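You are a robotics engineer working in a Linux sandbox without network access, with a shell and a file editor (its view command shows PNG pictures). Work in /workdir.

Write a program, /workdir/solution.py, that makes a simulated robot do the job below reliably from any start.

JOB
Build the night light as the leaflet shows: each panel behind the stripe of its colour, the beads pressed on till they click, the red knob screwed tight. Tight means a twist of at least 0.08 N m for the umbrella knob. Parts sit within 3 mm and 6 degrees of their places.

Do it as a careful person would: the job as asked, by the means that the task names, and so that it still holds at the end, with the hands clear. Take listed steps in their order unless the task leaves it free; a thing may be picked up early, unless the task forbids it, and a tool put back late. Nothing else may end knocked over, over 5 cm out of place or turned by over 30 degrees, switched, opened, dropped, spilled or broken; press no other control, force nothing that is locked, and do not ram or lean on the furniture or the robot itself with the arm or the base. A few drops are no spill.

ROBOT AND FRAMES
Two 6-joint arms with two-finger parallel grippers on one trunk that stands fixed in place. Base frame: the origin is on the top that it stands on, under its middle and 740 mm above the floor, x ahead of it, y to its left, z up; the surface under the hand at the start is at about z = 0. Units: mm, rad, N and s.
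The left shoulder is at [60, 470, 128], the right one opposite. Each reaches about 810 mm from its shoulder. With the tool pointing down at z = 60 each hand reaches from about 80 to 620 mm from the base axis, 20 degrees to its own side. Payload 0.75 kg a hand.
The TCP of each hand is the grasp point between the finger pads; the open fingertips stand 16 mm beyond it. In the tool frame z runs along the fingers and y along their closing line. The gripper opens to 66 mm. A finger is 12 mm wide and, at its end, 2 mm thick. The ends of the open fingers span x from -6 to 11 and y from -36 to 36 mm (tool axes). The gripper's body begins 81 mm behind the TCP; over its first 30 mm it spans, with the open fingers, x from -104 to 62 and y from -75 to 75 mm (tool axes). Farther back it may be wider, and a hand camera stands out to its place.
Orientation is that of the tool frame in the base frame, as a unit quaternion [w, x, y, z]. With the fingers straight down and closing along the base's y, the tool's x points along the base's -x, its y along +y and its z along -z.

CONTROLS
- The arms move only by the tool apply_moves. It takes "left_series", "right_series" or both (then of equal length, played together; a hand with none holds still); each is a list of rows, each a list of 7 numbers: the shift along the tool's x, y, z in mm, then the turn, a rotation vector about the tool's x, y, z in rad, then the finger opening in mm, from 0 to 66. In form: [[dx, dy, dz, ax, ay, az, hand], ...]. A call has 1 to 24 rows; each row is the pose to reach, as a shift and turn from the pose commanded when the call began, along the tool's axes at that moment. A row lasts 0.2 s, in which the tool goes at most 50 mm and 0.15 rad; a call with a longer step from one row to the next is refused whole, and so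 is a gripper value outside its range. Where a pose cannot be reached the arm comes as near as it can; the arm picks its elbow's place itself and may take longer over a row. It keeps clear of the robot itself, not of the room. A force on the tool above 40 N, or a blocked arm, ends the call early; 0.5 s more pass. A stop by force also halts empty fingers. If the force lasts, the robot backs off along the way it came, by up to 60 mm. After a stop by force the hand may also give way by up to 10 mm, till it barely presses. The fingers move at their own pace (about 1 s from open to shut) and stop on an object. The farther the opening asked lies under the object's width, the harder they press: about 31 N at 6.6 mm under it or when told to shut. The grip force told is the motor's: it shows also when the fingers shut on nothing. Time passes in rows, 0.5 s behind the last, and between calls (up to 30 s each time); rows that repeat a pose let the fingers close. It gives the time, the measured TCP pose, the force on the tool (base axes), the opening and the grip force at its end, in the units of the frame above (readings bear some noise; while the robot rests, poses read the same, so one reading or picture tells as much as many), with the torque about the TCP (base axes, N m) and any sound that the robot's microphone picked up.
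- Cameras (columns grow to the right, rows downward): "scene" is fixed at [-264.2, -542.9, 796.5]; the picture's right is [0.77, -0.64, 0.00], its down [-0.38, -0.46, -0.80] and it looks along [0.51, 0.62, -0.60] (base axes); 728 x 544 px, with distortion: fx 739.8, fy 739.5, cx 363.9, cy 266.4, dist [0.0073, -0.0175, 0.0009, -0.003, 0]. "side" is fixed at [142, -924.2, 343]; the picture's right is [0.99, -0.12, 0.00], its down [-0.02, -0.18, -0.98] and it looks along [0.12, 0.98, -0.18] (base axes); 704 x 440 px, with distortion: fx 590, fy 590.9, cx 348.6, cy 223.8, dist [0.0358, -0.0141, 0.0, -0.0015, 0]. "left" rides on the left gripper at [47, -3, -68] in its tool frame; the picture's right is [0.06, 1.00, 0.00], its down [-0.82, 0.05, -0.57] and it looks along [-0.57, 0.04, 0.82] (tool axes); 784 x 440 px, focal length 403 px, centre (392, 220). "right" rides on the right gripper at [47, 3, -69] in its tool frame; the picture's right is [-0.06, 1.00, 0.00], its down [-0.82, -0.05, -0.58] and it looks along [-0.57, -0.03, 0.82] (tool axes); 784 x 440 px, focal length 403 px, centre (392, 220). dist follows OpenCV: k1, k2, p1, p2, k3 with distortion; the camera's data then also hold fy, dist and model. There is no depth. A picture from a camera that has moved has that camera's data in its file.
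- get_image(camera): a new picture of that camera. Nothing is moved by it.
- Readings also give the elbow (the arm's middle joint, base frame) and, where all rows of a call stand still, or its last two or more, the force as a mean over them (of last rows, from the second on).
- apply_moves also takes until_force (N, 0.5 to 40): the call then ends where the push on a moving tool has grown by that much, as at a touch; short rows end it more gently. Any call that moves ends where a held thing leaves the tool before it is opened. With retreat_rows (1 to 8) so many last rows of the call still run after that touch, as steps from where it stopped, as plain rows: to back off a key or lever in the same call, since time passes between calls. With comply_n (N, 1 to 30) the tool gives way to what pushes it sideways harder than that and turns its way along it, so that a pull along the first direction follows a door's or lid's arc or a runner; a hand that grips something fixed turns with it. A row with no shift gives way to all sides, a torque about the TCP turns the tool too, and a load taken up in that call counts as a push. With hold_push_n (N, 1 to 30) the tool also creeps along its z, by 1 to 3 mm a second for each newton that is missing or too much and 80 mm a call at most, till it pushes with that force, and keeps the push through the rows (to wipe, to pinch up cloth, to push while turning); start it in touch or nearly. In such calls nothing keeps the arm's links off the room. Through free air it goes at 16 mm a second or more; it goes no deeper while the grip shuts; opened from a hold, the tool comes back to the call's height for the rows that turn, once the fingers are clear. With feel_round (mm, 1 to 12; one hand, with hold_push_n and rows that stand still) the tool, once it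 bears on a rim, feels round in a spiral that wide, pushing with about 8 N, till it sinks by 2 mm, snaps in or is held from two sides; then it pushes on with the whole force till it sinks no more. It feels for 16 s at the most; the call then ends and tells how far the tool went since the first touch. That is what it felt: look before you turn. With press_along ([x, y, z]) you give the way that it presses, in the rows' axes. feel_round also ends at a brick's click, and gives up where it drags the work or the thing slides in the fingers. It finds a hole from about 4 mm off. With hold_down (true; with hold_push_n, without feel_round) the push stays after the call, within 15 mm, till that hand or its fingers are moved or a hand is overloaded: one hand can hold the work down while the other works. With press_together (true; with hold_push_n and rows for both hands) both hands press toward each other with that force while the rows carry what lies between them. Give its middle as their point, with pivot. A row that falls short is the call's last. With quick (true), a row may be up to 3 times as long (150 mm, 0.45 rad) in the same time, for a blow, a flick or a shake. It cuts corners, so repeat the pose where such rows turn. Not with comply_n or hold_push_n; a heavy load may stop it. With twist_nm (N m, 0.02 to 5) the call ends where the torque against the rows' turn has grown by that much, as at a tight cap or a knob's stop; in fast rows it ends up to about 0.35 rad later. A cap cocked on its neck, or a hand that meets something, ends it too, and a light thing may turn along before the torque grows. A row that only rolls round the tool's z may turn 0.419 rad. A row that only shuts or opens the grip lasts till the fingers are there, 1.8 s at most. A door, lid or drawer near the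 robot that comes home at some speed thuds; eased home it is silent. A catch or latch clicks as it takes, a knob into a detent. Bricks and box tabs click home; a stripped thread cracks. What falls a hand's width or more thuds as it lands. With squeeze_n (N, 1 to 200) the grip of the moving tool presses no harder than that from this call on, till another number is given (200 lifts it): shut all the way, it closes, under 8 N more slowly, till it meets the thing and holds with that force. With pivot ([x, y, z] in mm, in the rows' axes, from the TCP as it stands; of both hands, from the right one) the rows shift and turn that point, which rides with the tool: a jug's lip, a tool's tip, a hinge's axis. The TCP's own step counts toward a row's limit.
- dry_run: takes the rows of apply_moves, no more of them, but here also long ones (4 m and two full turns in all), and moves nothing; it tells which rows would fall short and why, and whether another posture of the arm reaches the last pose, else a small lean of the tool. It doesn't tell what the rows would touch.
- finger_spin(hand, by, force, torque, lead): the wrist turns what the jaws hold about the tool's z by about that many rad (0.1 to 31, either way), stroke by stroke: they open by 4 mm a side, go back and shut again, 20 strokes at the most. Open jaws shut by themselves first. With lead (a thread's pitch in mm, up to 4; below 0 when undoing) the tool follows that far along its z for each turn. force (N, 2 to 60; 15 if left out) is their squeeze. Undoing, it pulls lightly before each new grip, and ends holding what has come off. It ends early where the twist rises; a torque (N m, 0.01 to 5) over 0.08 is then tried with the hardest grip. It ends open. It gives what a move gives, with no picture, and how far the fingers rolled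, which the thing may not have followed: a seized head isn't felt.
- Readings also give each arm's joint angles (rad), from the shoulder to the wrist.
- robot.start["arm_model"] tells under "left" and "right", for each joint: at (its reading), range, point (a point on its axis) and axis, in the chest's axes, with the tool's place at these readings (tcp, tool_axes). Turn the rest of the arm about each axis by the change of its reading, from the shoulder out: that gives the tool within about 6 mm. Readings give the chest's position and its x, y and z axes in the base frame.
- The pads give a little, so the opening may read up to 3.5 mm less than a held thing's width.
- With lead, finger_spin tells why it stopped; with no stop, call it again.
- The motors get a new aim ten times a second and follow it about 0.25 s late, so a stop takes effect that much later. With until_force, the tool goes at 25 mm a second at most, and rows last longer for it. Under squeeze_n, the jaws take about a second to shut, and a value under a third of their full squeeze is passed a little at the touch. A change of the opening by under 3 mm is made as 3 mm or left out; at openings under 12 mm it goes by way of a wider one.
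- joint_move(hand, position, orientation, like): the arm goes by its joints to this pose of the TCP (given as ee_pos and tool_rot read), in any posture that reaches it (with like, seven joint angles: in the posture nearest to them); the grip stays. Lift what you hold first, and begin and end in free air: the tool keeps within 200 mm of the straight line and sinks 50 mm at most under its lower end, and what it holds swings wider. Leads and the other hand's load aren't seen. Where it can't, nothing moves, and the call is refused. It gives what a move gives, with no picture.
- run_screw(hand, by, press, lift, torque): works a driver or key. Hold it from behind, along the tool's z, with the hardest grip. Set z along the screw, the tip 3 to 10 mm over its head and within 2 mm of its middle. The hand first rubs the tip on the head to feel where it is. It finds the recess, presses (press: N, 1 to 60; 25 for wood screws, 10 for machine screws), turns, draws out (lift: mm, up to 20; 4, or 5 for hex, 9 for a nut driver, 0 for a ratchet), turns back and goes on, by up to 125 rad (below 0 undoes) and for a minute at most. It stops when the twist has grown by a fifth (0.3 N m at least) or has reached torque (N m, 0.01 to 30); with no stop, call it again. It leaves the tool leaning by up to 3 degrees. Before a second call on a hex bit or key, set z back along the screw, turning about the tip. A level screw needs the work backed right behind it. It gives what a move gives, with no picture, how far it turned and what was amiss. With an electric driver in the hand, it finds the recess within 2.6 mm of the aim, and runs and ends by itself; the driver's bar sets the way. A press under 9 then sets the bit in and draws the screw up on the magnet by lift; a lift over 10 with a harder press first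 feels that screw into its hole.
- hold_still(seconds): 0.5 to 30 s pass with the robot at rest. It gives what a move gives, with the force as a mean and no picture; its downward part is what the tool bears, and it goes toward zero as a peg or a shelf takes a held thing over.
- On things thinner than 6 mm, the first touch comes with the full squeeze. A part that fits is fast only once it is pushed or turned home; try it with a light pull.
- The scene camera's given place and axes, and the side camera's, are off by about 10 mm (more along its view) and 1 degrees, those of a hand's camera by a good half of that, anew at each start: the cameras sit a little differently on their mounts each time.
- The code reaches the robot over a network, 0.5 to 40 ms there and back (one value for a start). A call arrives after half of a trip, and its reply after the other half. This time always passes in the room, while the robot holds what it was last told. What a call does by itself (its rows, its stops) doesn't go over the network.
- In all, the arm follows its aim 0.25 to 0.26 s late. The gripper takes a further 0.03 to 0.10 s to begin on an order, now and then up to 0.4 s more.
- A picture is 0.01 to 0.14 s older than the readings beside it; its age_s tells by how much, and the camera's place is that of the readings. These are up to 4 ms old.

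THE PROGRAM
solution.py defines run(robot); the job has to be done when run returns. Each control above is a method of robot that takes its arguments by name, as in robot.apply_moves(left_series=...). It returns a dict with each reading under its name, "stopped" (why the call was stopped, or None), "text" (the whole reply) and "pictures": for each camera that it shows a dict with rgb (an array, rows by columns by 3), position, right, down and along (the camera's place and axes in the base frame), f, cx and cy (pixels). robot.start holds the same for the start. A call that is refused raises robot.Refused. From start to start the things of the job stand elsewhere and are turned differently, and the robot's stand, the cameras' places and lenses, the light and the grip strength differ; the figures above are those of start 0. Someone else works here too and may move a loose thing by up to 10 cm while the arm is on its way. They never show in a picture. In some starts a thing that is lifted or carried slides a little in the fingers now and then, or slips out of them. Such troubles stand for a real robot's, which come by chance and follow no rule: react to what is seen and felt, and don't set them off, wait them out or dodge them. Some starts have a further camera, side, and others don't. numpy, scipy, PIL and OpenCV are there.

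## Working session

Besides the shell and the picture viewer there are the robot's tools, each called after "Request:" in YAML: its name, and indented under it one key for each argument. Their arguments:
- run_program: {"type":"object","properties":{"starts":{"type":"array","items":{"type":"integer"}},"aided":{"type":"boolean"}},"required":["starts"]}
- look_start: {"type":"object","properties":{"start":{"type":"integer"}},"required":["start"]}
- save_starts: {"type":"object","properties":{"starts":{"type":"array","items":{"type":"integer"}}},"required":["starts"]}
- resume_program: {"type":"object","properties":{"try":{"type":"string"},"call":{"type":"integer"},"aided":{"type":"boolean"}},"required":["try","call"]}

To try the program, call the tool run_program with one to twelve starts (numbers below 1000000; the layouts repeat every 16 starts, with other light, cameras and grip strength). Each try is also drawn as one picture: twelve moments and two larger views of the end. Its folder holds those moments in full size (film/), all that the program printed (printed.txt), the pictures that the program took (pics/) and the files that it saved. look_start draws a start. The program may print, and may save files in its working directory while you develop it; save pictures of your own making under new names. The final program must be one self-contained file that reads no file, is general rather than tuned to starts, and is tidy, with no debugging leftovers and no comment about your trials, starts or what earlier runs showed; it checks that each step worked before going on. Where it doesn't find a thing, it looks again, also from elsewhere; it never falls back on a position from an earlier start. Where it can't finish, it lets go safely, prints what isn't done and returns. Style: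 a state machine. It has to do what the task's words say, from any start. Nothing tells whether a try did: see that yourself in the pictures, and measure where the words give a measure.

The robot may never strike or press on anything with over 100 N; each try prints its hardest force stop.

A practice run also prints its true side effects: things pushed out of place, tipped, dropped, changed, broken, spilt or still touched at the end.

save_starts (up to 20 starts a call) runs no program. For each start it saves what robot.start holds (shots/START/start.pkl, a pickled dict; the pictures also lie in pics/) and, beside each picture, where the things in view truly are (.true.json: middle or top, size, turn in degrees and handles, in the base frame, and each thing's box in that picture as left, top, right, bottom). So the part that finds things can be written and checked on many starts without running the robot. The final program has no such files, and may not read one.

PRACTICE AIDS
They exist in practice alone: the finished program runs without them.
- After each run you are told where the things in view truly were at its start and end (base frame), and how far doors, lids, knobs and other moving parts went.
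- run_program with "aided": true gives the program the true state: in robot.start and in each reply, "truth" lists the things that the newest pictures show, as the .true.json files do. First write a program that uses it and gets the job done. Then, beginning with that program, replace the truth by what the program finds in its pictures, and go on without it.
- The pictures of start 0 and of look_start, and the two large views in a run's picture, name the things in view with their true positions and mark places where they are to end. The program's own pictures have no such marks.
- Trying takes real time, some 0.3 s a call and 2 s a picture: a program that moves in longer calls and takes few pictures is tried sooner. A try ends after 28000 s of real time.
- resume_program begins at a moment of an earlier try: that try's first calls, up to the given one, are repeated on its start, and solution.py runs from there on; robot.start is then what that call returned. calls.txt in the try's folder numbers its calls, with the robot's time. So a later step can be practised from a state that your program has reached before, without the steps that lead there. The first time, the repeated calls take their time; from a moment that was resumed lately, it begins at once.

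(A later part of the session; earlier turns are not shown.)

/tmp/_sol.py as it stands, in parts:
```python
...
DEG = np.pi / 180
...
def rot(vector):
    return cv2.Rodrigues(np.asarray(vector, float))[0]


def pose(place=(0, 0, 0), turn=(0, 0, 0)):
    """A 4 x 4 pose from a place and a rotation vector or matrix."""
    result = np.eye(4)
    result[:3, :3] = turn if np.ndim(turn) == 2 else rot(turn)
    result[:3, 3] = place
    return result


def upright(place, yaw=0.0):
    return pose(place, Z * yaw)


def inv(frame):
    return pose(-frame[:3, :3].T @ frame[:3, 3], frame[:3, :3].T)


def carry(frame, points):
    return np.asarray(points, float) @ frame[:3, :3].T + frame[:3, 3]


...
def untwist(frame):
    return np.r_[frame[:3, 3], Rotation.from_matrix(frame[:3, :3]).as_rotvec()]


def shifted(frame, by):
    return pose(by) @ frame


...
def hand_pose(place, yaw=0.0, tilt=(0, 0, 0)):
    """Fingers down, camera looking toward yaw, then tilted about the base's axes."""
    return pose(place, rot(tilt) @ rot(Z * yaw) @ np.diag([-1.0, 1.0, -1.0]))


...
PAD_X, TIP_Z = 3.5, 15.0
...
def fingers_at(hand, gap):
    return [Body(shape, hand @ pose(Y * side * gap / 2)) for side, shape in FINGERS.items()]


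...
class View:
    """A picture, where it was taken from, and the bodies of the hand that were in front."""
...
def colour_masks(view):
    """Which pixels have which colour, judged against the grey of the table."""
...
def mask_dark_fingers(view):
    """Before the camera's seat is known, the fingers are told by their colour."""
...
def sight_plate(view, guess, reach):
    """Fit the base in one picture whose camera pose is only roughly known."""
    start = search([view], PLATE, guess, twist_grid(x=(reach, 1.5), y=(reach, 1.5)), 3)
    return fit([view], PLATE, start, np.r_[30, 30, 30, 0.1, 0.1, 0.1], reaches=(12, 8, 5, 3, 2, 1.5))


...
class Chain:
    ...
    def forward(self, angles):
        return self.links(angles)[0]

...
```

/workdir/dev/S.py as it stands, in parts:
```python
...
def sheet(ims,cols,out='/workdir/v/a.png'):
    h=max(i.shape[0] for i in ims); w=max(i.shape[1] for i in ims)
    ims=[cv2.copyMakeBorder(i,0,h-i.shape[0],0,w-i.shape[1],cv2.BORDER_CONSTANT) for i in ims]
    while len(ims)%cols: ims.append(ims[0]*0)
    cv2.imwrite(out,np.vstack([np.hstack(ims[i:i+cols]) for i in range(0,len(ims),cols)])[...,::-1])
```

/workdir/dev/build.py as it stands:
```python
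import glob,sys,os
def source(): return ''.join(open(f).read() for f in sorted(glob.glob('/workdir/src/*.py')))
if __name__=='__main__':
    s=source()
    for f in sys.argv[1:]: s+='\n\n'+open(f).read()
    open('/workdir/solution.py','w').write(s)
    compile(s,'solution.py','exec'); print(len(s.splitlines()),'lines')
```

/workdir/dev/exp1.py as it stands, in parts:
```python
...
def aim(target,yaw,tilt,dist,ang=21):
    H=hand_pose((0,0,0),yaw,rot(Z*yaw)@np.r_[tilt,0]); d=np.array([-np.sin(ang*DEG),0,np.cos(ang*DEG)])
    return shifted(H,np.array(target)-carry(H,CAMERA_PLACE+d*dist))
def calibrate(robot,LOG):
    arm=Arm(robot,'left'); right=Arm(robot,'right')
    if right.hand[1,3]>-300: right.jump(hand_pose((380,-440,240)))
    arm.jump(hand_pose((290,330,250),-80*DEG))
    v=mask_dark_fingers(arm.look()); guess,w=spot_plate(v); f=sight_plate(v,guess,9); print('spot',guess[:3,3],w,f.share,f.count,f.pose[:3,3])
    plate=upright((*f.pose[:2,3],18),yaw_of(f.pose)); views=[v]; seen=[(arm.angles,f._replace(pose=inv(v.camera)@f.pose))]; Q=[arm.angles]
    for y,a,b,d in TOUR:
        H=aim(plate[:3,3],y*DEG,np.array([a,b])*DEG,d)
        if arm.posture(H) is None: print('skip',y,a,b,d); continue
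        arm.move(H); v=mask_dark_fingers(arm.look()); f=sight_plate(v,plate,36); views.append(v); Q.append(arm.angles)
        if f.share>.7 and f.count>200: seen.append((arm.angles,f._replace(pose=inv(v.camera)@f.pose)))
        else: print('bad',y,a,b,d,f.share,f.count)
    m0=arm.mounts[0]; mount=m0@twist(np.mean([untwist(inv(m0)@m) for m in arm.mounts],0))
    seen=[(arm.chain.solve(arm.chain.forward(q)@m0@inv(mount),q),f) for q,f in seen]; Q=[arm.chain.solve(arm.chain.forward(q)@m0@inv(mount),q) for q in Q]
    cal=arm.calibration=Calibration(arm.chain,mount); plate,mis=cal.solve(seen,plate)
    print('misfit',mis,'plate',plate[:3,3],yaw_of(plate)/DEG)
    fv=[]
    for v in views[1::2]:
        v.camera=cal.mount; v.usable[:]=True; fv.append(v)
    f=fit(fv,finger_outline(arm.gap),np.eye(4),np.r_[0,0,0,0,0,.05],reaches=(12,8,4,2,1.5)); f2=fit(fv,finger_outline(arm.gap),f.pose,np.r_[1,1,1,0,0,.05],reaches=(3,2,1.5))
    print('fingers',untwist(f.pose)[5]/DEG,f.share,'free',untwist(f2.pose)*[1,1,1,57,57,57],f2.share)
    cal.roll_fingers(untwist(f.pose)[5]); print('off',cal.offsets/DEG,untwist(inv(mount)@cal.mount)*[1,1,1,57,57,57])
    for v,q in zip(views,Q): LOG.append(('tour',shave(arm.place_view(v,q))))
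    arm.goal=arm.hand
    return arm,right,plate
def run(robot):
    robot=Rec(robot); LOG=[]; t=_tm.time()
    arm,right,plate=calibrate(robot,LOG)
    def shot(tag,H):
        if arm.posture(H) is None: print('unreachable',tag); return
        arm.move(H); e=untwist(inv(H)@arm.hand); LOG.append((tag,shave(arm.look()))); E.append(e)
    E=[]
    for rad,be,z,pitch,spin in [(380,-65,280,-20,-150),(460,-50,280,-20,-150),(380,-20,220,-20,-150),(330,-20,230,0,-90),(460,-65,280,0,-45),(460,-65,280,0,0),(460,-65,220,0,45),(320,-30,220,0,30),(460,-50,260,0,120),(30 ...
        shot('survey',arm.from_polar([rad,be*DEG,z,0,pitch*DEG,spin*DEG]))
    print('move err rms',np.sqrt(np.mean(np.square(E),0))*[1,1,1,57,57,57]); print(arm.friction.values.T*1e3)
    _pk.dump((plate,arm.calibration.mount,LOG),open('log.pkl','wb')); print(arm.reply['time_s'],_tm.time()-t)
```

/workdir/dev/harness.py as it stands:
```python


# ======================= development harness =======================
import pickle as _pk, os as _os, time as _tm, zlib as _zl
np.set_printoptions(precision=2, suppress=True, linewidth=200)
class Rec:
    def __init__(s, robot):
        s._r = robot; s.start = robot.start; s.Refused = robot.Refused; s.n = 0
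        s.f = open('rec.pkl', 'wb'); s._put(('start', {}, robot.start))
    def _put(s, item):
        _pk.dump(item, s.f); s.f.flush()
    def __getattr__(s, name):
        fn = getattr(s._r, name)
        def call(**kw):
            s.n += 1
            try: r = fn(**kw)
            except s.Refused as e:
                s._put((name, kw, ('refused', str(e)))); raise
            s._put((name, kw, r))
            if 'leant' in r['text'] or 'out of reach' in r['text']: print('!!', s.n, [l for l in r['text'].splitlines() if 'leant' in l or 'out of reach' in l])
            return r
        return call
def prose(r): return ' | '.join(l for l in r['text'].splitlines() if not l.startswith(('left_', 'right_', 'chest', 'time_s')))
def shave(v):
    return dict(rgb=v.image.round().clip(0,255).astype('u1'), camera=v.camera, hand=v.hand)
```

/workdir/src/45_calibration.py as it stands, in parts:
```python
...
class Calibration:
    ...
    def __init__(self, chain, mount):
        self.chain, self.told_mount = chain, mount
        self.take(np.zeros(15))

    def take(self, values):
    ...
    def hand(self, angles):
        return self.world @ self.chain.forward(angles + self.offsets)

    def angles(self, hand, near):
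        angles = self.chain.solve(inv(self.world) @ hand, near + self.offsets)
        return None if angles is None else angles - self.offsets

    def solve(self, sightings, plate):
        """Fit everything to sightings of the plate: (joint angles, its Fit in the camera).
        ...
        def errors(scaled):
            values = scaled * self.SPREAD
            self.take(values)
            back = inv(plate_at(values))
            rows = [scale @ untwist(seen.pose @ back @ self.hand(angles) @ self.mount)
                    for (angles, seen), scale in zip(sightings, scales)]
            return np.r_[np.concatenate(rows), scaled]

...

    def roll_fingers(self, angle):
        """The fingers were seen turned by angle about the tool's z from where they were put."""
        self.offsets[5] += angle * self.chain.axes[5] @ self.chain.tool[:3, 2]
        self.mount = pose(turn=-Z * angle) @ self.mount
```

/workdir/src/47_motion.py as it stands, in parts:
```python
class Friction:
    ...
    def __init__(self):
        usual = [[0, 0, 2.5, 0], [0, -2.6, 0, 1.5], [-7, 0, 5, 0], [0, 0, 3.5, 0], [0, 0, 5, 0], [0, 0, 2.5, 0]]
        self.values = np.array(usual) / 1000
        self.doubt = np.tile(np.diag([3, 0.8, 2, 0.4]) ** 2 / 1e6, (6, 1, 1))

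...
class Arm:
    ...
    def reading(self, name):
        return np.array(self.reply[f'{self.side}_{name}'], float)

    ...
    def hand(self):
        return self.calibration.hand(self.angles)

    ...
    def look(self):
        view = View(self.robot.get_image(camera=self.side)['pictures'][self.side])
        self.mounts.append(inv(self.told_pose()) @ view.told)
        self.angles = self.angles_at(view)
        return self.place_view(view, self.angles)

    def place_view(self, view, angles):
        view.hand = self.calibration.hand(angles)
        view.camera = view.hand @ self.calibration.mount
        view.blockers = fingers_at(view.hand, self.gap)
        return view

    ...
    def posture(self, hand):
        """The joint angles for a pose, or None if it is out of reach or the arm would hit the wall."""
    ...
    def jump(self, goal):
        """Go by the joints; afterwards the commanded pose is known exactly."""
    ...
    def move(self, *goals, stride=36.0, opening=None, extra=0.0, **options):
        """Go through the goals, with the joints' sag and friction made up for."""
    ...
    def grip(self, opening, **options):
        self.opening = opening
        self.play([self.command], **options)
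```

Request:
run_program:
  starts: [0,2,7,9]

```text
start 0: the program ran to its end; ended at 65 s after 41 calls; force stops 0; side effects: none; picture: runs/008_start0/film.png
truly, at the start (base frame, mm): battery light middle [147.0, 48.0, 21.0], turned -29.0 degrees; corner post middle [222.0, 315.0, 64.0], turned -90.0 degrees; corner post middle [274.0, 315.0, 64.0], turned -90.0 degrees; corner post middle [326.0, 315.0, 64.0], turned -90.0 degrees; corner post middle [378.0, 315.0, 64.0], turned -90.0 degrees; side panel middle [321.0, 410.0, 48.0], turned -90.0 degrees; side panel middle [237.0, 410.0, 48.0], turned -90.0 degrees; side panel middle [363.0, 410.0, 48.0], turned -90.0 degrees; side panel middle [279.0, 410.0, 48.0], turned -90.0 degrees; roof plate middle [434.0, -50.0, 15.0], turned 43.0 degrees; cap bead middle [99.0, 237.0, 9.0], turned -3.0 degrees; cap bead middle [157.0, 247.0, 9.0], turned -117.0 degrees; cap bead middle [152.0, 171.0, 9.0], turned -55.0 degrees; cap bead middle [269.0, 21.0, 9.0], turned -111.0 degrees; umbrella knob middle [258.0, -86.0, 18.0], turned -98.0 degrees; paint case middle [310.0, -445.0, 26.0], turned -90.0 degrees
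truly, at the end (base frame, mm): battery light middle [147.0, 48.0, 21.0], turned -29.0 degrees; corner post middle [222.0, 315.0, 64.0], turned -90.0 degrees; corner post middle [274.0, 315.0, 64.0], turned -90.0 degrees; corner post middle [326.0, 315.0, 64.0], turned -90.0 degrees; corner post middle [378.0, 315.0, 64.0], turned -90.0 degrees; side panel middle [321.0, 410.0, 48.0], turned -90.0 degrees; side panel middle [237.0, 410.0, 48.0], turned -90.0 degrees; side panel middle [363.0, 410.0, 48.0], turned -90.0 degrees; side panel middle [279.0, 410.0, 48.0], turned -90.0 degrees; roof plate middle [434.0, -50.0, 15.0], turned 43.0 degrees; cap bead middle [99.0, 237.0, 9.0], turned -3.0 degrees; cap bead middle [157.0, 247.0, 9.0], turned -117.0 degrees; cap bead middle [152.0, 171.0, 9.0], turned -55.0 degrees; cap bead middle [269.0, 21.0, 9.0], turned -111.0 degrees; umbrella knob middle [258.0, -86.0, 18.0], turned -98.0 degrees; paint case middle [310.0, -445.0, 26.0], turned -90.0 degrees
spot [285. 200.  18.] 0.8748103231191635 0.9777777777777777 540 [287.67 189.59   5.24]
bad -150 25 0 270 0.4111111111111111 450
misfit [0.82 0.5  0.81 0.57 0.68 0.62 0.34 0.18 0.73] plate [307.31 183.73  18.  ] -0.07340335134296155
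fingers 1.1216183653425074 0.6862068965517242 free [ 0.11 -0.27  0.3   0.    0.    0.66] 0.9379310344827586
off [ 0.2  -0.37 -0.2  -0.04 -1.83 -2.34] [ 7.48  4.08 -7.64 -0.03  0.84 -0.53]
move err rms [1.11 0.87 1.31 0.14 0.21 0.15]
[[ 0.77 -2.08 -8.53 -0.9   0.88  2.07]
 [ 0.   -2.14 -0.27 -1.13 -0.18 -0.  ]
 [ 2.84  2.98  7.94  3.61  4.12  2.93]
 [ 0.    1.46  0.39  0.19  0.09  0.  ]]
65.2 49.066529273986816

start 2: the program ran to its end; ended at 66 s after 41 calls; force stops 0; side effects: none; picture: runs/008_start2/film.png
truly, at the start (base frame, mm): battery light middle [209.0, 111.0, 21.0], turned 148.0 degrees; corner post middle [222.0, 365.0, 64.0], turned -90.0 degrees; corner post middle [274.0, 365.0, 64.0], turned -90.0 degrees; corner post middle [326.0, 365.0, 64.0], turned -90.0 degrees; corner post middle [378.0, 365.0, 64.0], turned -90.0 degrees; side panel middle [321.0, 460.0, 48.0], turned -90.0 degrees; side panel middle [237.0, 460.0, 48.0], turned -90.0 degrees; side panel middle [363.0, 460.0, 48.0], turned -90.0 degrees; side panel middle [279.0, 460.0, 48.0], turned -90.0 degrees; roof plate middle [350.0, 13.0, 15.0], turned 24.0 degrees; cap bead middle [127.0, 343.0, 9.0], turned 121.0 degrees; cap bead middle [196.0, 266.0, 9.0], turned -102.0 degrees; cap bead middle [145.0, 197.0, 9.0], turned -96.0 degrees; cap bead middle [140.0, 259.0, 9.0], turned 72.0 degrees; umbrella knob middle [136.0, 40.0, 18.0], turned -103.0 degrees; paint case middle [310.0, -395.0, 26.0], turned -90.0 degrees
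truly, at the end (base frame, mm): battery light middle [209.0, 111.0, 21.0], turned 148.0 degrees; corner post middle [222.0, 365.0, 64.0], turned -90.0 degrees; corner post middle [274.0, 365.0, 64.0], turned -90.0 degrees; corner post middle [326.0, 365.0, 64.0], turned -90.0 degrees; corner post middle [378.0, 365.0, 64.0], turned -90.0 degrees; side panel middle [321.0, 460.0, 48.0], turned -90.0 degrees; side panel middle [237.0, 460.0, 48.0], turned -90.0 degrees; side panel middle [363.0, 460.0, 48.0], turned -90.0 degrees; side panel middle [279.0, 460.0, 48.0], turned -90.0 degrees; roof plate middle [350.0, 13.0, 15.0], turned 24.0 degrees; cap bead middle [127.0, 343.0, 9.0], turned 121.0 degrees; cap bead middle [196.0, 266.0, 9.0], turned -102.0 degrees; cap bead middle [145.0, 197.0, 9.0], turned -96.0 degrees; cap bead middle [140.0, 259.0, 9.0], turned 72.0 degrees; umbrella knob middle [136.0, 40.0, 18.0], turned -103.0 degrees; paint case middle [310.0, -395.0, 26.0], turned -90.0 degrees
spot [295. 215.  18.] 0.9701938033103943 0.975925925925926 540 [295.43 219.9   27.84]
bad 30 -25 20 270 0.297951582867784 537
bad 30 25 -20 270 0.4095427435387674 503
bad -30 25 -20 330 0.55741127348643 479
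misfit [0.56 0.52 0.89 0.86 0.54 0.44 0.98] plate [292.93 238.36  18.  ] 0.6225345983017156
fingers 0.03382064434367806 0.6155172413793103 free [ 0.18 -0.11  0.14  0.   -0.   -0.28] 0.9327586206896552
off [ 0.27  0.36  0.05 -2.49  2.3  -0.4 ] [ 3.89  2.75  5.   -0.3  -0.05 -0.02]
move err rms [0.77 0.92 0.78 0.2  0.1  0.17]
[[-0.35 -1.08 -8.48  1.74  1.28 -0.47]
 [ 0.   -2.24 -0.51 -1.87 -0.58 -0.  ]
 [ 3.54  1.67  7.3   2.81  3.89  3.88]
 [ 0.    1.91  0.24  0.18  0.07 -0.  ]]
66.0 46.327324867248535

start 7: the program ran to its end; ended at 68 s after 42 calls; force stops 0; side effects: none; picture: runs/008_start7/film.png
truly, at the start (base frame, mm): battery light middle [125.0, 131.0, 21.0], turned -89.0 degrees; corner post middle [222.0, 315.0, 64.0], turned -90.0 degrees; corner post middle [274.0, 315.0, 64.0], turned -90.0 degrees; corner post middle [326.0, 315.0, 64.0], turned -90.0 degrees; corner post middle [378.0, 315.0, 64.0], turned -90.0 degrees; side panel middle [321.0, 410.0, 48.0], turned -90.0 degrees; side panel middle [237.0, 410.0, 48.0], turned -90.0 degrees; side panel middle [363.0, 410.0, 48.0], turned -90.0 degrees; side panel middle [279.0, 410.0, 48.0], turned -90.0 degrees; roof plate middle [446.0, -35.0, 15.0], turned -154.0 degrees; cap bead middle [188.0, 392.0, 9.0], turned 152.0 degrees; cap bead middle [149.0, 198.0, 9.0], turned -128.0 degrees; cap bead middle [159.0, 254.0, 9.0], turned -93.0 degrees; cap bead middle [268.0, 15.0, 9.0], turned -110.0 degrees; umbrella knob middle [130.0, 54.0, 18.0], turned -81.0 degrees; night light base middle [300.0, 185.0, 9.0], turned -90.0 degrees
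truly, at the end (base frame, mm): battery light middle [125.0, 131.0, 21.0], turned -89.0 degrees; corner post middle [222.0, 315.0, 64.0], turned -90.0 degrees; corner post middle [274.0, 315.0, 64.0], turned -90.0 degrees; corner post middle [326.0, 315.0, 64.0], turned -90.0 degrees; corner post middle [378.0, 315.0, 64.0], turned -90.0 degrees; side panel middle [321.0, 410.0, 48.0], turned -90.0 degrees; side panel middle [237.0, 410.0, 48.0], turned -90.0 degrees; side panel middle [363.0, 410.0, 48.0], turned -90.0 degrees; side panel middle [279.0, 410.0, 48.0], turned -90.0 degrees; roof plate middle [446.0, -35.0, 15.0], turned -154.0 degrees; cap bead middle [188.0, 392.0, 9.0], turned 152.0 degrees; cap bead middle [149.0, 198.0, 9.0], turned -128.0 degrees; cap bead middle [159.0, 254.0, 9.0], turned -93.0 degrees; cap bead middle [268.0, 15.0, 9.0], turned -110.0 degrees; umbrella knob middle [130.0, 54.0, 18.0], turned -81.0 degrees; paint case middle [310.0, -445.0, 26.0], turned -90.0 degrees
spot [300. 170.  18.] 0.9887997657060623 0.9666666666666667 540 [300.13 171.95  18.55]
misfit [0.9  0.53 0.87 0.62 0.56 0.63 0.71 0.52 0.57 0.93] plate [301.44 187.11  18.  ] 0.1864675610345688
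fingers 0.6909432280973704 0.8396551724137931 free [ 0.05 -0.23 -0.19  0.   -0.    0.46] 0.9482758620689655
off [ 0.23 -0.19 -0.25 -1.48  0.37 -0.05] [-5.53 -4.38 -6.17 -0.04  0.65 -0.51]
move err rms [0.73 0.89 0.42 0.21 0.17 0.25]
[[ -0.68  -3.62 -10.39   0.53   1.57   0.93]
 [  0.    -1.81   0.09  -1.48  -0.92  -0.  ]
 [  3.14   1.7    7.83   3.79   3.98   3.61]
 [  0.     1.69   0.39   0.22   0.04   0.  ]]
67.7 50.203877210617065

start 9: the program ran to its end; ended at 68 s after 42 calls; force stops 0; side effects: none; picture: runs/008_start9/film.png
truly, at the start (base frame, mm): battery light middle [232.0, 54.0, 21.0], turned -83.0 degrees; corner post middle [222.0, 315.0, 64.0], turned -90.0 degrees; corner post middle [274.0, 315.0, 64.0], turned -90.0 degrees; corner post middle [326.0, 315.0, 64.0], turned -90.0 degrees; corner post middle [378.0, 315.0, 64.0], turned -90.0 degrees; side panel middle [321.0, 410.0, 48.0], turned -90.0 degrees; side panel middle [237.0, 410.0, 48.0], turned -90.0 degrees; side panel middle [363.0, 410.0, 48.0], turned -90.0 degrees; side panel middle [279.0, 410.0, 48.0], turned -90.0 degrees; roof plate middle [376.0, -70.0, 15.0], turned 37.0 degrees; cap bead middle [110.0, 193.0, 9.0], turned 155.0 degrees; cap bead middle [167.0, 225.0, 9.0], turned -86.0 degrees; cap bead middle [198.0, 262.0, 9.0], turned -104.0 degrees; cap bead middle [185.0, 110.0, 9.0], turned -64.0 degrees; umbrella knob middle [141.0, 42.0, 18.0], turned -126.0 degrees; long divider middle [300.0, -188.0, 14.0], turned 0.0 degrees
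truly, at the end (base frame, mm): battery light middle [232.0, 54.0, 21.0], turned -83.0 degrees; corner post middle [222.0, 315.0, 64.0], turned -90.0 degrees; corner post middle [274.0, 315.0, 64.0], turned -90.0 degrees; corner post middle [326.0, 315.0, 64.0], turned -90.0 degrees; corner post middle [378.0, 315.0, 64.0], turned -90.0 degrees; side panel middle [321.0, 410.0, 48.0], turned -90.0 degrees; side panel middle [237.0, 410.0, 48.0], turned -90.0 degrees; side panel middle [363.0, 410.0, 48.0], turned -90.0 degrees; side panel middle [279.0, 410.0, 48.0], turned -90.0 degrees; roof plate middle [376.0, -70.0, 15.0], turned 37.0 degrees; cap bead middle [110.0, 193.0, 9.0], turned 155.0 degrees; cap bead middle [167.0, 225.0, 9.0], turned -86.0 degrees; cap bead middle [198.0, 262.0, 9.0], turned -104.0 degrees; cap bead middle [185.0, 110.0, 9.0], turned -64.0 degrees; umbrella knob middle [141.0, 42.0, 18.0], turned -126.0 degrees; paint case middle [310.0, -445.0, 26.0], turned -90.0 degrees
spot [320. 170.  18.] 0.9249604046344757 0.9833333333333333 540 [316.86 180.56  31.84]
bad -150 25 0 270 0.34629629629629627 540
misfit [0.57 0.65 0.4  0.87 0.89 0.96 0.71 0.52 1.22] plate [296.46 188.34  18.  ] 0.5197816844751684
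fingers 0.7084124917983733 0.6086206896551725 free [-0.11  0.23  0.4  -0.   -0.    0.81] 0.9241379310344827
off [-0.28 -0.   -0.18 -0.89  2.29 -3.15] [-3.64 -0.51 10.2   0.01 -0.16 -0.19]
move err rms [0.89 0.83 0.92 0.12 0.18 0.17]
[[ 0.93 -3.78 -9.56 -1.24  0.49  1.22]
 [ 0.   -1.82 -0.   -0.55 -1.11 -0.  ]
 [ 2.54  0.62  7.6   3.85  3.98  4.08]
 [ 0.    1.95  0.24  0.    0.14  0.  ]]
67.5 49.756617069244385
```

```bash
cd /workdir/dev; cat >> S.py <<'E'
def unshave(d,gap=66):
    v=View(dict(rgb=d['rgb'],f=403.4,cx=392,cy=220,position=[0,0,0],right=X,down=Y,along=Z),d['camera'],d['hand'],fingers_at(d['hand'],d.get('gap',gap)))
    v.image=d['rgb'].astype('f4'); return v
PAL=dict(dark=(40,40,40),wood=(200,150,90),yellow=(255,255,0),green=(0,200,0),teal=(0,255,255),blue=(0,0,255),pink=(255,100,220),red=(255,0,0),white=(255,255,255))
def maskpic(v):
    m=colour_masks(v); im=np.full(v.image.shape,120,'u1')
    for k in PAL: im[m[k]>.5]=PAL[k]
    return im
E
cat > t5.py <<'E'
from S import *
ims=[]
for s,ks in ((0,(11,13)),(2,(12,15)),(7,(2,17)),(9,(16,18))):
    plate,mount,LOG=pickle.load(open(f'../runs/008_start{s}/log.pkl','rb'))
    for k in ks:
        v=unshave(LOG[k][1]); ims+=[cv2.resize(i,None,fx=.55,fy=.55,interpolation=cv2.INTER_AREA) for i in (LOG[k][1]['rgb'],maskpic(v))]
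sheet(ims,4)
E
python3 t5.py
```

```text
(no output)
```

View /workdir/v/a.png

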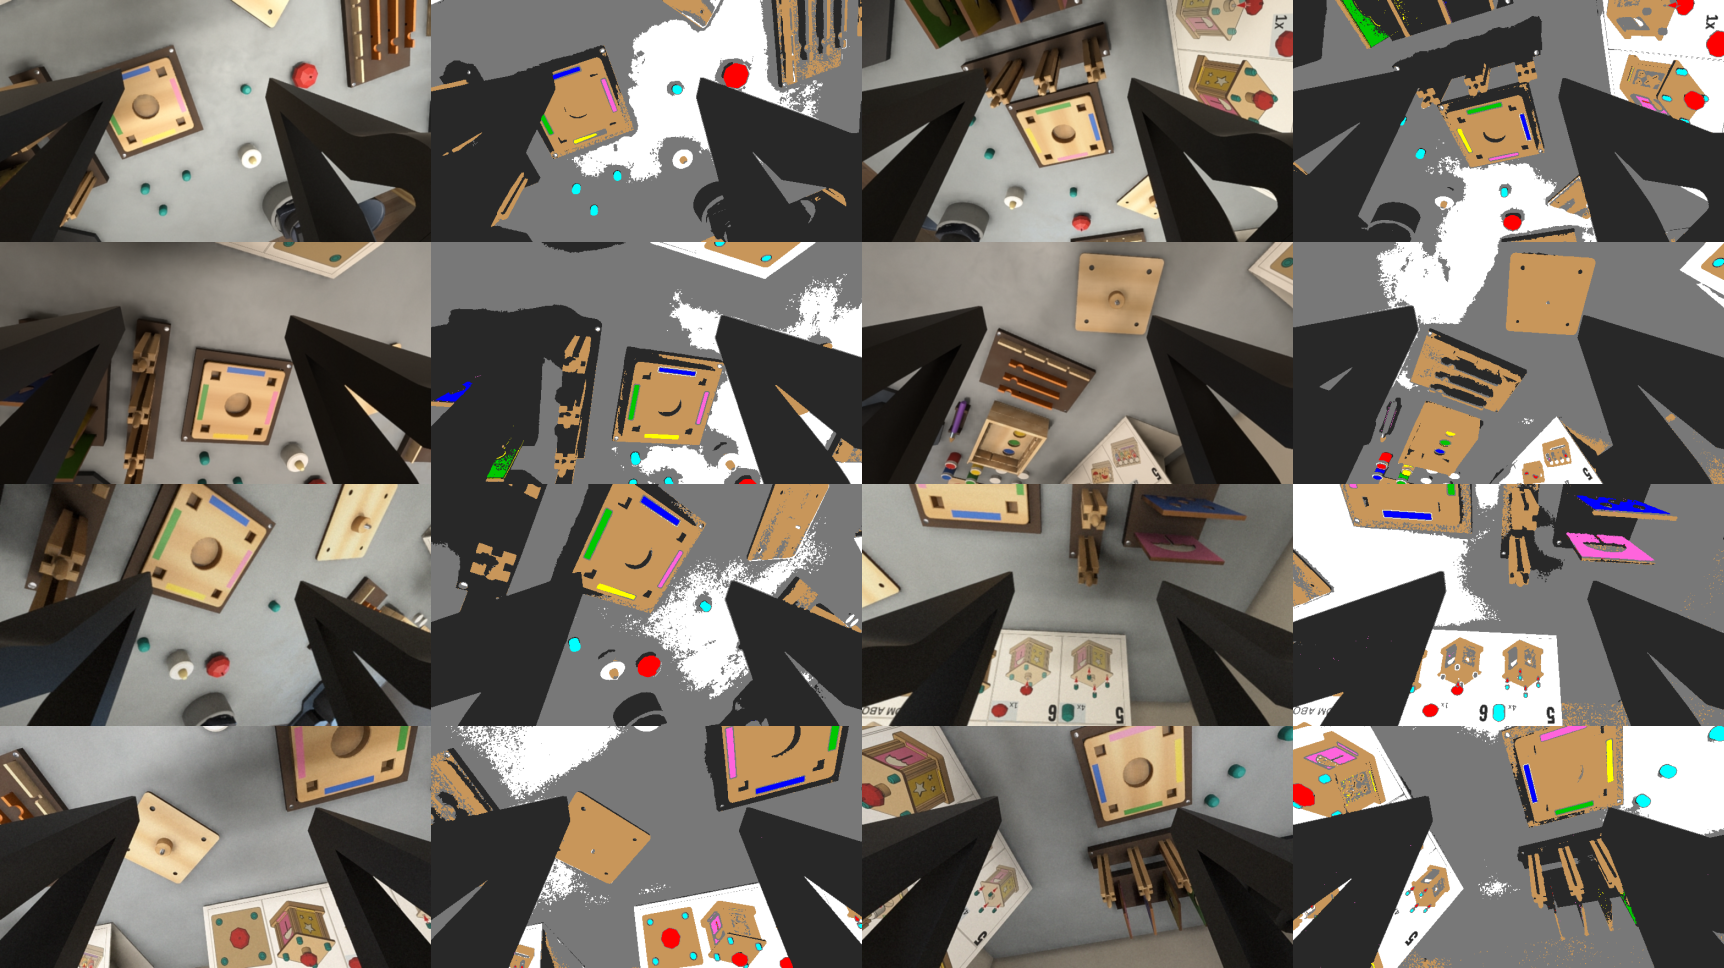

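```bash
cd /workdir; python3 - <<'E'
import re
s=open('src/47_motion.py').read()
s=s.replace("usual = [[0, 0, 2.5, 0], [0, -2.6, 0, 1.5], [-7, 0, 5, 0], [0, 0, 3.5, 0], [0, 0, 5, 0], [0, 0, 2.5, 0]]",
"usual = [[0, 0, 3, 0], [-2.6, -2, 1.7, 1.75], [-9.2, 0, 7.6, 0.3],\n                 [0, -1.2, 3.6, 0.15], [1, -0.7, 4, 0.1], [1, 0, 3.6, 0]]")
s=s.replace("np.diag([3, 0.8, 2, 0.4])","np.diag([1.5, 0.4, 1, 0.2])")
s=s.replace("""        view.hand = self.calibration.hand(angles)
        view.camera = view.hand @ self.calibration.mount
""","""        view.hand = self.calibration.hand(angles)
        view.camera = self.calibration.camera(angles)
""")
open('src/47_motion.py','w').write(s)
s=open('src/45_calibration.py').read()
s=s.replace("""        self.take(np.zeros(15))
""","""        self.fingers = np.eye(4)
        self.take(np.zeros(15))
""",1)
s=s.replace("""        return self.world @ self.chain.forward(angles + self.offsets)
""","""        return self.world @ self.chain.forward(angles + self.offsets) @ self.fingers

    def camera(self, angles):
        return self.world @ self.chain.forward(angles + self.offsets) @ self.mount
""")
s=s.replace("inv(self.world) @ hand, near","inv(self.world) @ hand @ inv(self.fingers), near")
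s=s.replace("back @ self.hand(angles) @ self.mount","back @ self.camera(angles)")
s=s[:s.index("\n    def roll_fingers")]
open('src/45_calibration.py','w').write(s)
s=open('dev/exp1.py').read()
s=s[:s.index('def run(')]
s=s.replace("""        arm.move(H); v=mask_dark_fingers(arm.look()); f=sight_plate(v,plate,36)""","""        plate,_=arm.calibration.solve(seen,plate); arm.goal=arm.hand
        arm.move(H); v=mask_dark_fingers(arm.look()); f=sight_plate(v,plate,24)""")
s=s.replace("cal.roll_fingers(untwist(f.pose)[5]);","cal.fingers=f2.pose;")
open('dev/cal_dev.py','w').write(s)
E
cat > dev/exp2.py <<'E'
def run(robot):
    robot=Rec(robot); LOG=[]; t=_tm.time()
    arm,right,plate=calibrate(robot,LOG); W=plate@inv(upright((300,185,18)))
    def shot(tag,H=None,a=arm):
        if H is not None:
            if a.posture(H) is None: print('unreachable',tag); return
            a.move(H)
        d=shave(a.look()); d['gap']=a.gap; d['left']=arm.hand; LOG.append((tag,d))
    def at(p,yaw,tilt=(0,0,0)): return W@hand_pose(p,yaw*DEG,tilt)@pose((-PAD_X,0,0))
    def hop(H,z=190): arm.move(shifted(arm.goal,Z*max(0,z-arm.goal[2,3])),shifted(H,Z*max(0,z-H[2,3])),H)
    right.jump(hand_pose((350,-330,240),60*DEG))
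    def show(tag,tip):
        T=np.array([330,60,130.]); back=arm.goal
        for k,(yaw,tilt) in enumerate(((0,0),(-90,0),(-90,-75))):
            H=hand_pose((0,0,0),yaw*DEG,X*tilt*DEG); H=shifted(H,T-carry(H,(0,0,tip)))
            if k==0: hop(H,200); right.move(aim(T,90*DEG,np.array([0,-45])*DEG,150,35)); shot(tag+'_in')
            else: arm.move(H)
            shot(tag+'_side',a=right)
        right.move(shifted(right.goal,(0,-120,60))); arm.move(hand_pose((330,140,200),-90*DEG)); hop(back,200)
    def take(tag,p,yaw,op,up,tip,tilt=(0,0,0)):
        H=at(p,yaw,tilt); arm.grip(op); hop(shifted(H,Z*up)); shot(tag+'_pre'); arm.move(shifted(H,Z*8)); arm.move(H,stride=4); print(tag,'err',untwist(inv(H)@arm.hand)[:3]); shot(tag+'_at')
        arm.grip(0); print(tag,'gap',arm.gap,arm.reading('gripper_force'),arm.force,prose(arm.reply)); shot(tag+'_grip'); arm.move(shifted(H,Z*25),stride=8); shot(tag+'_lift'); show(tag,tip)
        arm.move(shifted(H,Z*3),stride=8); arm.grip(op); arm.move(shifted(H,Z*up))
    for yaw in(0,-45,-90,-135): shot('posts',W@aim((274,315,110),yaw*DEG,(0,0),135,22))
    for yaw in(-135,-90,-45,0): shot('panels',W@aim((321,410,85),yaw*DEG,(0,0),150,22))
    take('post',(222,315,75),0,40,80,50)
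    take('panel',(279,410,80),-90,24,60,50)
    take('bead',(152,171,18),-90,36,50,10)
    take('light',(147,48,27),-60,60,60,15)
    take('knob',(258,-86,20),-70,66,60,10,rot(Z*-70*DEG)@Y*-15*DEG)
    _pk.dump((plate,arm.calibration.mount,LOG),open('log.pkl','wb'))
    for yaw in(-20,-55,-100): shot('roof',W@aim((434,-50,10),yaw*DEG,(0,-15*DEG),150,25))
    _pk.dump((plate,arm.calibration.mount,LOG),open('log.pkl','wb')); print(arm.reply['time_s'],_tm.time()-t)
E
python3 dev/build.py dev/harness.py dev/cal_dev.py dev/exp2.py
```

```text
856 lines
```

Request:
run_program:
  starts: [0]

```text
start 0: the program crashed; ended at 218 s after 147 calls; force stops 1, the hardest at 40 N; side effects: none; picture: runs/009_start0/film.png
truly, at the start (base frame, mm): battery light middle [147.0, 48.0, 21.0], turned -29.0 degrees; corner post middle [222.0, 315.0, 64.0], turned -90.0 degrees; corner post middle [274.0, 315.0, 64.0], turned -90.0 degrees; corner post middle [326.0, 315.0, 64.0], turned -90.0 degrees; corner post middle [378.0, 315.0, 64.0], turned -90.0 degrees; side panel middle [321.0, 410.0, 48.0], turned -90.0 degrees; side panel middle [237.0, 410.0, 48.0], turned -90.0 degrees; side panel middle [363.0, 410.0, 48.0], turned -90.0 degrees; side panel middle [279.0, 410.0, 48.0], turned -90.0 degrees; roof plate middle [434.0, -50.0, 15.0], turned 43.0 degrees; cap bead middle [99.0, 237.0, 9.0], turned -3.0 degrees; cap bead middle [157.0, 247.0, 9.0], turned -117.0 degrees; cap bead middle [152.0, 171.0, 9.0], turned -55.0 degrees; cap bead middle [269.0, 21.0, 9.0], turned -111.0 degrees; umbrella knob middle [258.0, -86.0, 18.0], turned -98.0 degrees; paint case middle [310.0, -445.0, 26.0], turned -90.0 degrees
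truly, at the end (base frame, mm): battery light middle [147.0, 49.0, 21.0], turned -27.0 degrees; corner post middle [222.0, 315.0, 64.0], turned -90.0 degrees; corner post middle [274.0, 315.0, 64.0], turned -90.0 degrees; corner post middle [326.0, 315.0, 64.0], turned -90.0 degrees; corner post middle [378.0, 315.0, 64.0], turned -90.0 degrees; side panel middle [321.0, 410.0, 48.0], turned -90.0 degrees; side panel middle [237.0, 410.0, 48.0], turned -90.0 degrees; side panel middle [363.0, 410.0, 48.0], turned -90.0 degrees; side panel middle [279.0, 409.0, 48.0], turned -90.0 degrees; roof plate middle [434.0, -50.0, 15.0], turned 43.0 degrees; cap bead middle [99.0, 237.0, 9.0], turned -3.0 degrees; cap bead middle [157.0, 247.0, 9.0], turned -117.0 degrees; cap bead middle [153.0, 168.0, 9.0], turned -54.0 degrees; cap bead middle [269.0, 21.0, 9.0], turned -111.0 degrees; umbrella knob middle [258.0, -86.0, 18.0], turned -98.0 degrees; long divider middle [300.0, -188.0, 14.0], turned 0.0 degrees
12
fingers 1.0494053573434654 0.6258620689655172 free [ 0.24 -0.11  0.38  0.   -0.    0.67] 0.9293103448275862
off [-0.01 -0.38 -0.18 -0.03 -1.84 -1.26] [ 8.58  4.04 -7.52 -0.06  0.18  0.38]
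!! 39 ['the left upper arm leant on something, up to 6 N']
post err [-0.48  0.22  0.76]
post gap 17.2 31.3 [ 1.2 -0.8  4.9] left joints allow a turn about the tool's z of: [3.84, -2.269]
!! 48 ['the left upper arm leant on something, up to 16 N']
!! 58 ['the left upper arm leant on something, up to 5 N']
!! 63 ['the left upper arm leant on something, up to 12 N']
panel err [ 0.47  0.26 -0.83]
panel gap 2.9 31.6 [ 0.3 -0.4  2.1] left joints allow a turn about the tool's z of: [1.745, -4.189]
bead err [ 0.24  0.58 -1.06]
bead gap 14.6 31.7 [ 0.3 -1.7  6.4] left joints allow a turn about the tool's z of: [2.793, -3.316]
light err [0.19 0.19 1.85]
light gap 36.1 31.1 [ 0.  -2.9  6. ] left joints allow a turn about the tool's z of: [3.316, -2.618]
knob err [-38.83  -4.23 -63.24]
knob gap 0.0 24.5 [-1.4  1.5 26.8] left joints allow a turn about the tool's z of: [2.967, -2.967] | stops so far: 1, the hardest at 40 N
Traceback (most recent call last):
  File "solution.py", line 853, in run
    take('knob',(258,-86,20),-70,66,60,10,rot(Z*-70*DEG)@Y*-15*DEG)
    ~~~~^^^^^^^^^^^^^^^^^^^^^^^^^^^^^^^^^^^^^^^^^^^^^^^^^^^^^^^^^^^
  File "solution.py", line 845, in take
    arm.grip(0); print(tag,'gap',arm.gap,arm.reading('gripper_force'),arm.force,prose(arm.reply)); shot(tag+'_grip'); arm.move(shifted(H,Z*25),stride=8); shot(tag+'_lift'); show(tag,tip)
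                                                                                                                                                                             ~~~~^^^^^^^^^
  File "solution.py", line 839, in show
    if k==0: hop(H,200); right.move(aim(T,90*DEG,np.array([0,-45])*DEG,150,35)); shot(tag+'_in')
             ~~~^^^^^^^
  File "solution.py", line 833, in hop
    def hop(H,z=190): arm.move(shifted(arm.goal,Z*max(0,z-arm.goal[2,3])),shifted(H,Z*max(0,z-H[2,3])),H)
                      ~~~~~~~~^^^^^^^^^^^^^^^^^^^^^^^^^^^^^^^^^^^^^^^^^^^^^^^^^^^^^^^^^^^^^^^^^^^^^^^^^^^
  File "solution.py", line 740, in move
    raise Trouble('a move leads out of reach')
<run_path>.Trouble: a move leads out of reach
```

```bash
cd /workdir/dev; cat >> S.py <<'E'
def load_rec(d):
    f=open(f'/workdir/runs/{d}/rec.pkl','rb'); R=[]
    while True:
        try: R.append(pickle.load(f))
        except EOFError: return R
def prose(r): return ' | '.join(l for l in r['text'].splitlines() if not l.startswith(('left_', 'right_', 'chest', 'time_s','left joints','right joints')))
E
cat > t6.py <<'E'
from S import *
R=load_rec('009_start0')
for i,(n,kw,r) in enumerate(R):
    if n=='apply_moves' and (35<i<68 or r['stopped']):
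        q=r['left_joint angles']; heel=(300*np.sin(-q[1])+20)*np.sin(q[0])+35*np.cos(q[0])
        print(i,list(kw),r['left_ee_pos'],q[:2],round(heel),r['stopped'],prose(r), r['right_ee_pos'] if r['stopped'] else '')
E
python3 t6.py; ls ../runs/009_start0/pics | grep png | tr '\n' ' '
```

```text
36 ['left_series'] [310.2, 415.0, 154.6] [0.216, -0.279] 56 None  
38 ['left_series'] [309.8, 414.4, 154.2] [0.218, -0.279] 56 None  
39 ['left_series'] [228.8, 320.7, 154.4] [0.733, -0.387] 115 None the left upper arm leant on something, up to 6 N 
41 ['left_series'] [228.3, 320.6, 83.5] [0.731, -0.286] 96 None  
42 ['left_series'] [227.8, 320.0, 74.3] [0.737, -0.267] 93 None  
44 ['left_series'] [228.0, 319.8, 73.9] [0.737, -0.265] 92 None  
46 ['left_series'] [227.5, 318.1, 100.3] [0.738, -0.312] 101 None  
48 ['left_series'] [325.7, 67.1, 183.6] [0.99, 0.471] -78 None the left upper arm leant on something, up to 16 N 
49 ['right_series'] [328.3, 69.7, 183.0] [0.983, 0.469] -77 None  
52 ['left_series'] [349.9, 80.4, 179.1] [0.939, 0.487] -76 None  
54 ['left_series'] [324.5, 108.6, 147.0] [0.557, 0.173] 13 None  
56 ['right_series'] [324.5, 108.8, 146.8] [0.557, 0.173] 13 None  
57 ['left_series'] [324.6, 143.9, 200.0] [0.892, 0.234] -17 None  
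58 ['left_series'] [227.7, 320.3, 100.9] [0.733, -0.321] 103 None the left upper arm leant on something, up to 5 N 
59 ['left_series'] [227.9, 320.1, 78.6] [0.735, -0.279] 95 None  
60 ['left_series'] [227.6, 320.3, 78.1] [0.735, -0.279] 95 None  
61 ['left_series'] [226.1, 319.0, 154.6] [0.738, -0.389] 116 None  
62 ['left_series'] [226.1, 319.0, 155.2] [0.738, -0.389] 116 None  
63 ['left_series'] [279.2, 402.3, 191.1] [0.298, -0.401] 74 None the left upper arm leant on something, up to 12 N 
64 ['left_series'] [277.5, 406.7, 141.3] [0.283, -0.374] 70 None  
66 ['left_series'] [279.2, 408.3, 88.5] [0.279, -0.29] 63 None  
67 ['left_series'] [279.1, 408.3, 81.3] [0.278, -0.274] 61 None  
141 ['left_series'] [271.5, -104.4, 100.0] [1.222, 0.709] -153 stopped in row 3 (left hand): the force on the tool passed its limit at 40 N (the readings are from after the stop) (hand on the other arm); the commanded pose is now the measured one stops so far: 1, the hardest at 40 N | stopped in row 3 (left hand): the force on the tool passed its limit at 40 N (the readings are from after the stop) (hand on the other arm); the commanded pose is now the measured one [326.4, -137.6, 174.5]
000_left.png 000_right.png 000_scene.png 000_side.png 002_left.png 005_left.png 007_left.png 010_left.png 012_left.png 015_left.png 017_left.png 020_left.png 022_left.png 025_left.png 028_left.png 031_left.png 033_left.png 035_left.png 038_left.png 040_left.png 042_left.png 045_left.png 048_left.png 052_left.png 054_left.png 056_left.png 060_left.png 061_right.png 064_right.png 066_right.png 079_left.png 082_left.png 084_left.png 087_left.png 092_left.png 093_right.png 096_right.png 098_right.png 111_left.png 114_left.png 116_left.png 118_left.png 123_left.png 124_right.png 126_right.png 129_right.png 140_left.png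 143_left.png 145_left.png 147_left.png 151_left.png 152_right.png 154_right.png 156_right.png 167_left.png 171_left.png 173_left.png 175_left.png 
```

```bash
cd /workdir/dev; cat >> S.py <<'E'
class ReplayEnd(BaseException): pass
class Replay:
    class Refused(Exception): pass
    def __init__(s,d,stop=None): s.R=load_rec(d); s.start=s.R[0][2]; s.n=0; s.stop=stop
    def __getattr__(s,name):
        def call(**kw):
            s.n+=1
            if s.n>=len(s.R) or (s.stop and s.n>s.stop): raise ReplayEnd('end')
            n,k,r=s.R[s.n]
            if n!=name: raise ReplayEnd(f'diverged at {s.n}: {n} vs {name}')
            if isinstance(r,tuple): raise s.Refused(r[1])
            return r
        return call
E
cat > t7.py <<'E'
from S import *
src=open('../runs/009_start0/solution.py').read().replace('robot=Rec(robot); LOG=[]','global LOG,plate,arm; LOG=[]')
G={}; exec(src,G)
try: G['run'](Replay('009_start0'))
except BaseException as e: print(repr(e))
LOG=G['LOG']; pickle.dump((G['plate'],G['arm'].calibration.mount,LOG),open('../runs/009_start0/log.pkl','wb'))
print([(i,t) for i,(t,d) in enumerate(LOG)])
ims=[]
for t,d in LOG:
    if t.endswith('_side'): ims.append(cv2.resize((255*(d['rgb']/255.)**.7).astype('u1')[90:350,262:522],None,fx=2,fy=2,interpolation=cv2.INTER_CUBIC))
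sheet(ims,3)
sheet([d['rgb'] for t,d in LOG if t in('post_pre','post_lift','post_in','panel_pre','panel_in','bead_pre','bead_lift','light_lift')],2,'../v/b.png')
E
python3 t7.py | tail -3
```

```text
knob gap 0.0 24.5 [-1.4  1.5 26.8] left joints allow a turn about the tool's z of: [2.967, -2.967] | stops so far: 1, the hardest at 40 N
Trouble('a move leads out of reach')
[(0, 'tour'), (1, 'tour'), (2, 'tour'), (3, 'tour'), (4, 'tour'), (5, 'tour'), (6, 'tour'), (7, 'tour'), (8, 'tour'), (9, 'tour'), (10, 'posts'), (11, 'posts'), (12, 'posts'), (13, 'posts'), (14, 'panels'), (15, 'panels'), (16, 'panels'), (17, 'panels'), (18, 'post_pre'), (19, 'post_at'), (20, 'post_grip'), (21, 'post_lift'), (22, 'post_in'), (23, 'post_side'), (24, 'post_side'), (25, 'post_side'), (26, 'panel_pre'), (27, 'panel_at'), (28, 'panel_grip'), (29, 'panel_lift'), (30, 'panel_in'), (31, 'panel_side'), (32, 'panel_side'), (33, 'panel_side'), (34, 'bead_pre'), (35, 'bead_at'), (36, 'bead_grip'), (37, 'bead_lift'), (38, 'bead_in'), (39, 'bead_side'), (40, 'bead_side'), (41, 'bead_side'), (42, 'light_pre'), (43, 'light_at'), (44, 'light_grip'), (45, 'light_lift'), (46, 'light_in'), (47, 'light_side'), (48, 'light_side'), (49, 'light_side'), (50, 'knob_pre'), (51, 'knob_at'), (52, 'knob_grip'), (53, 'knob_lift')]
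```

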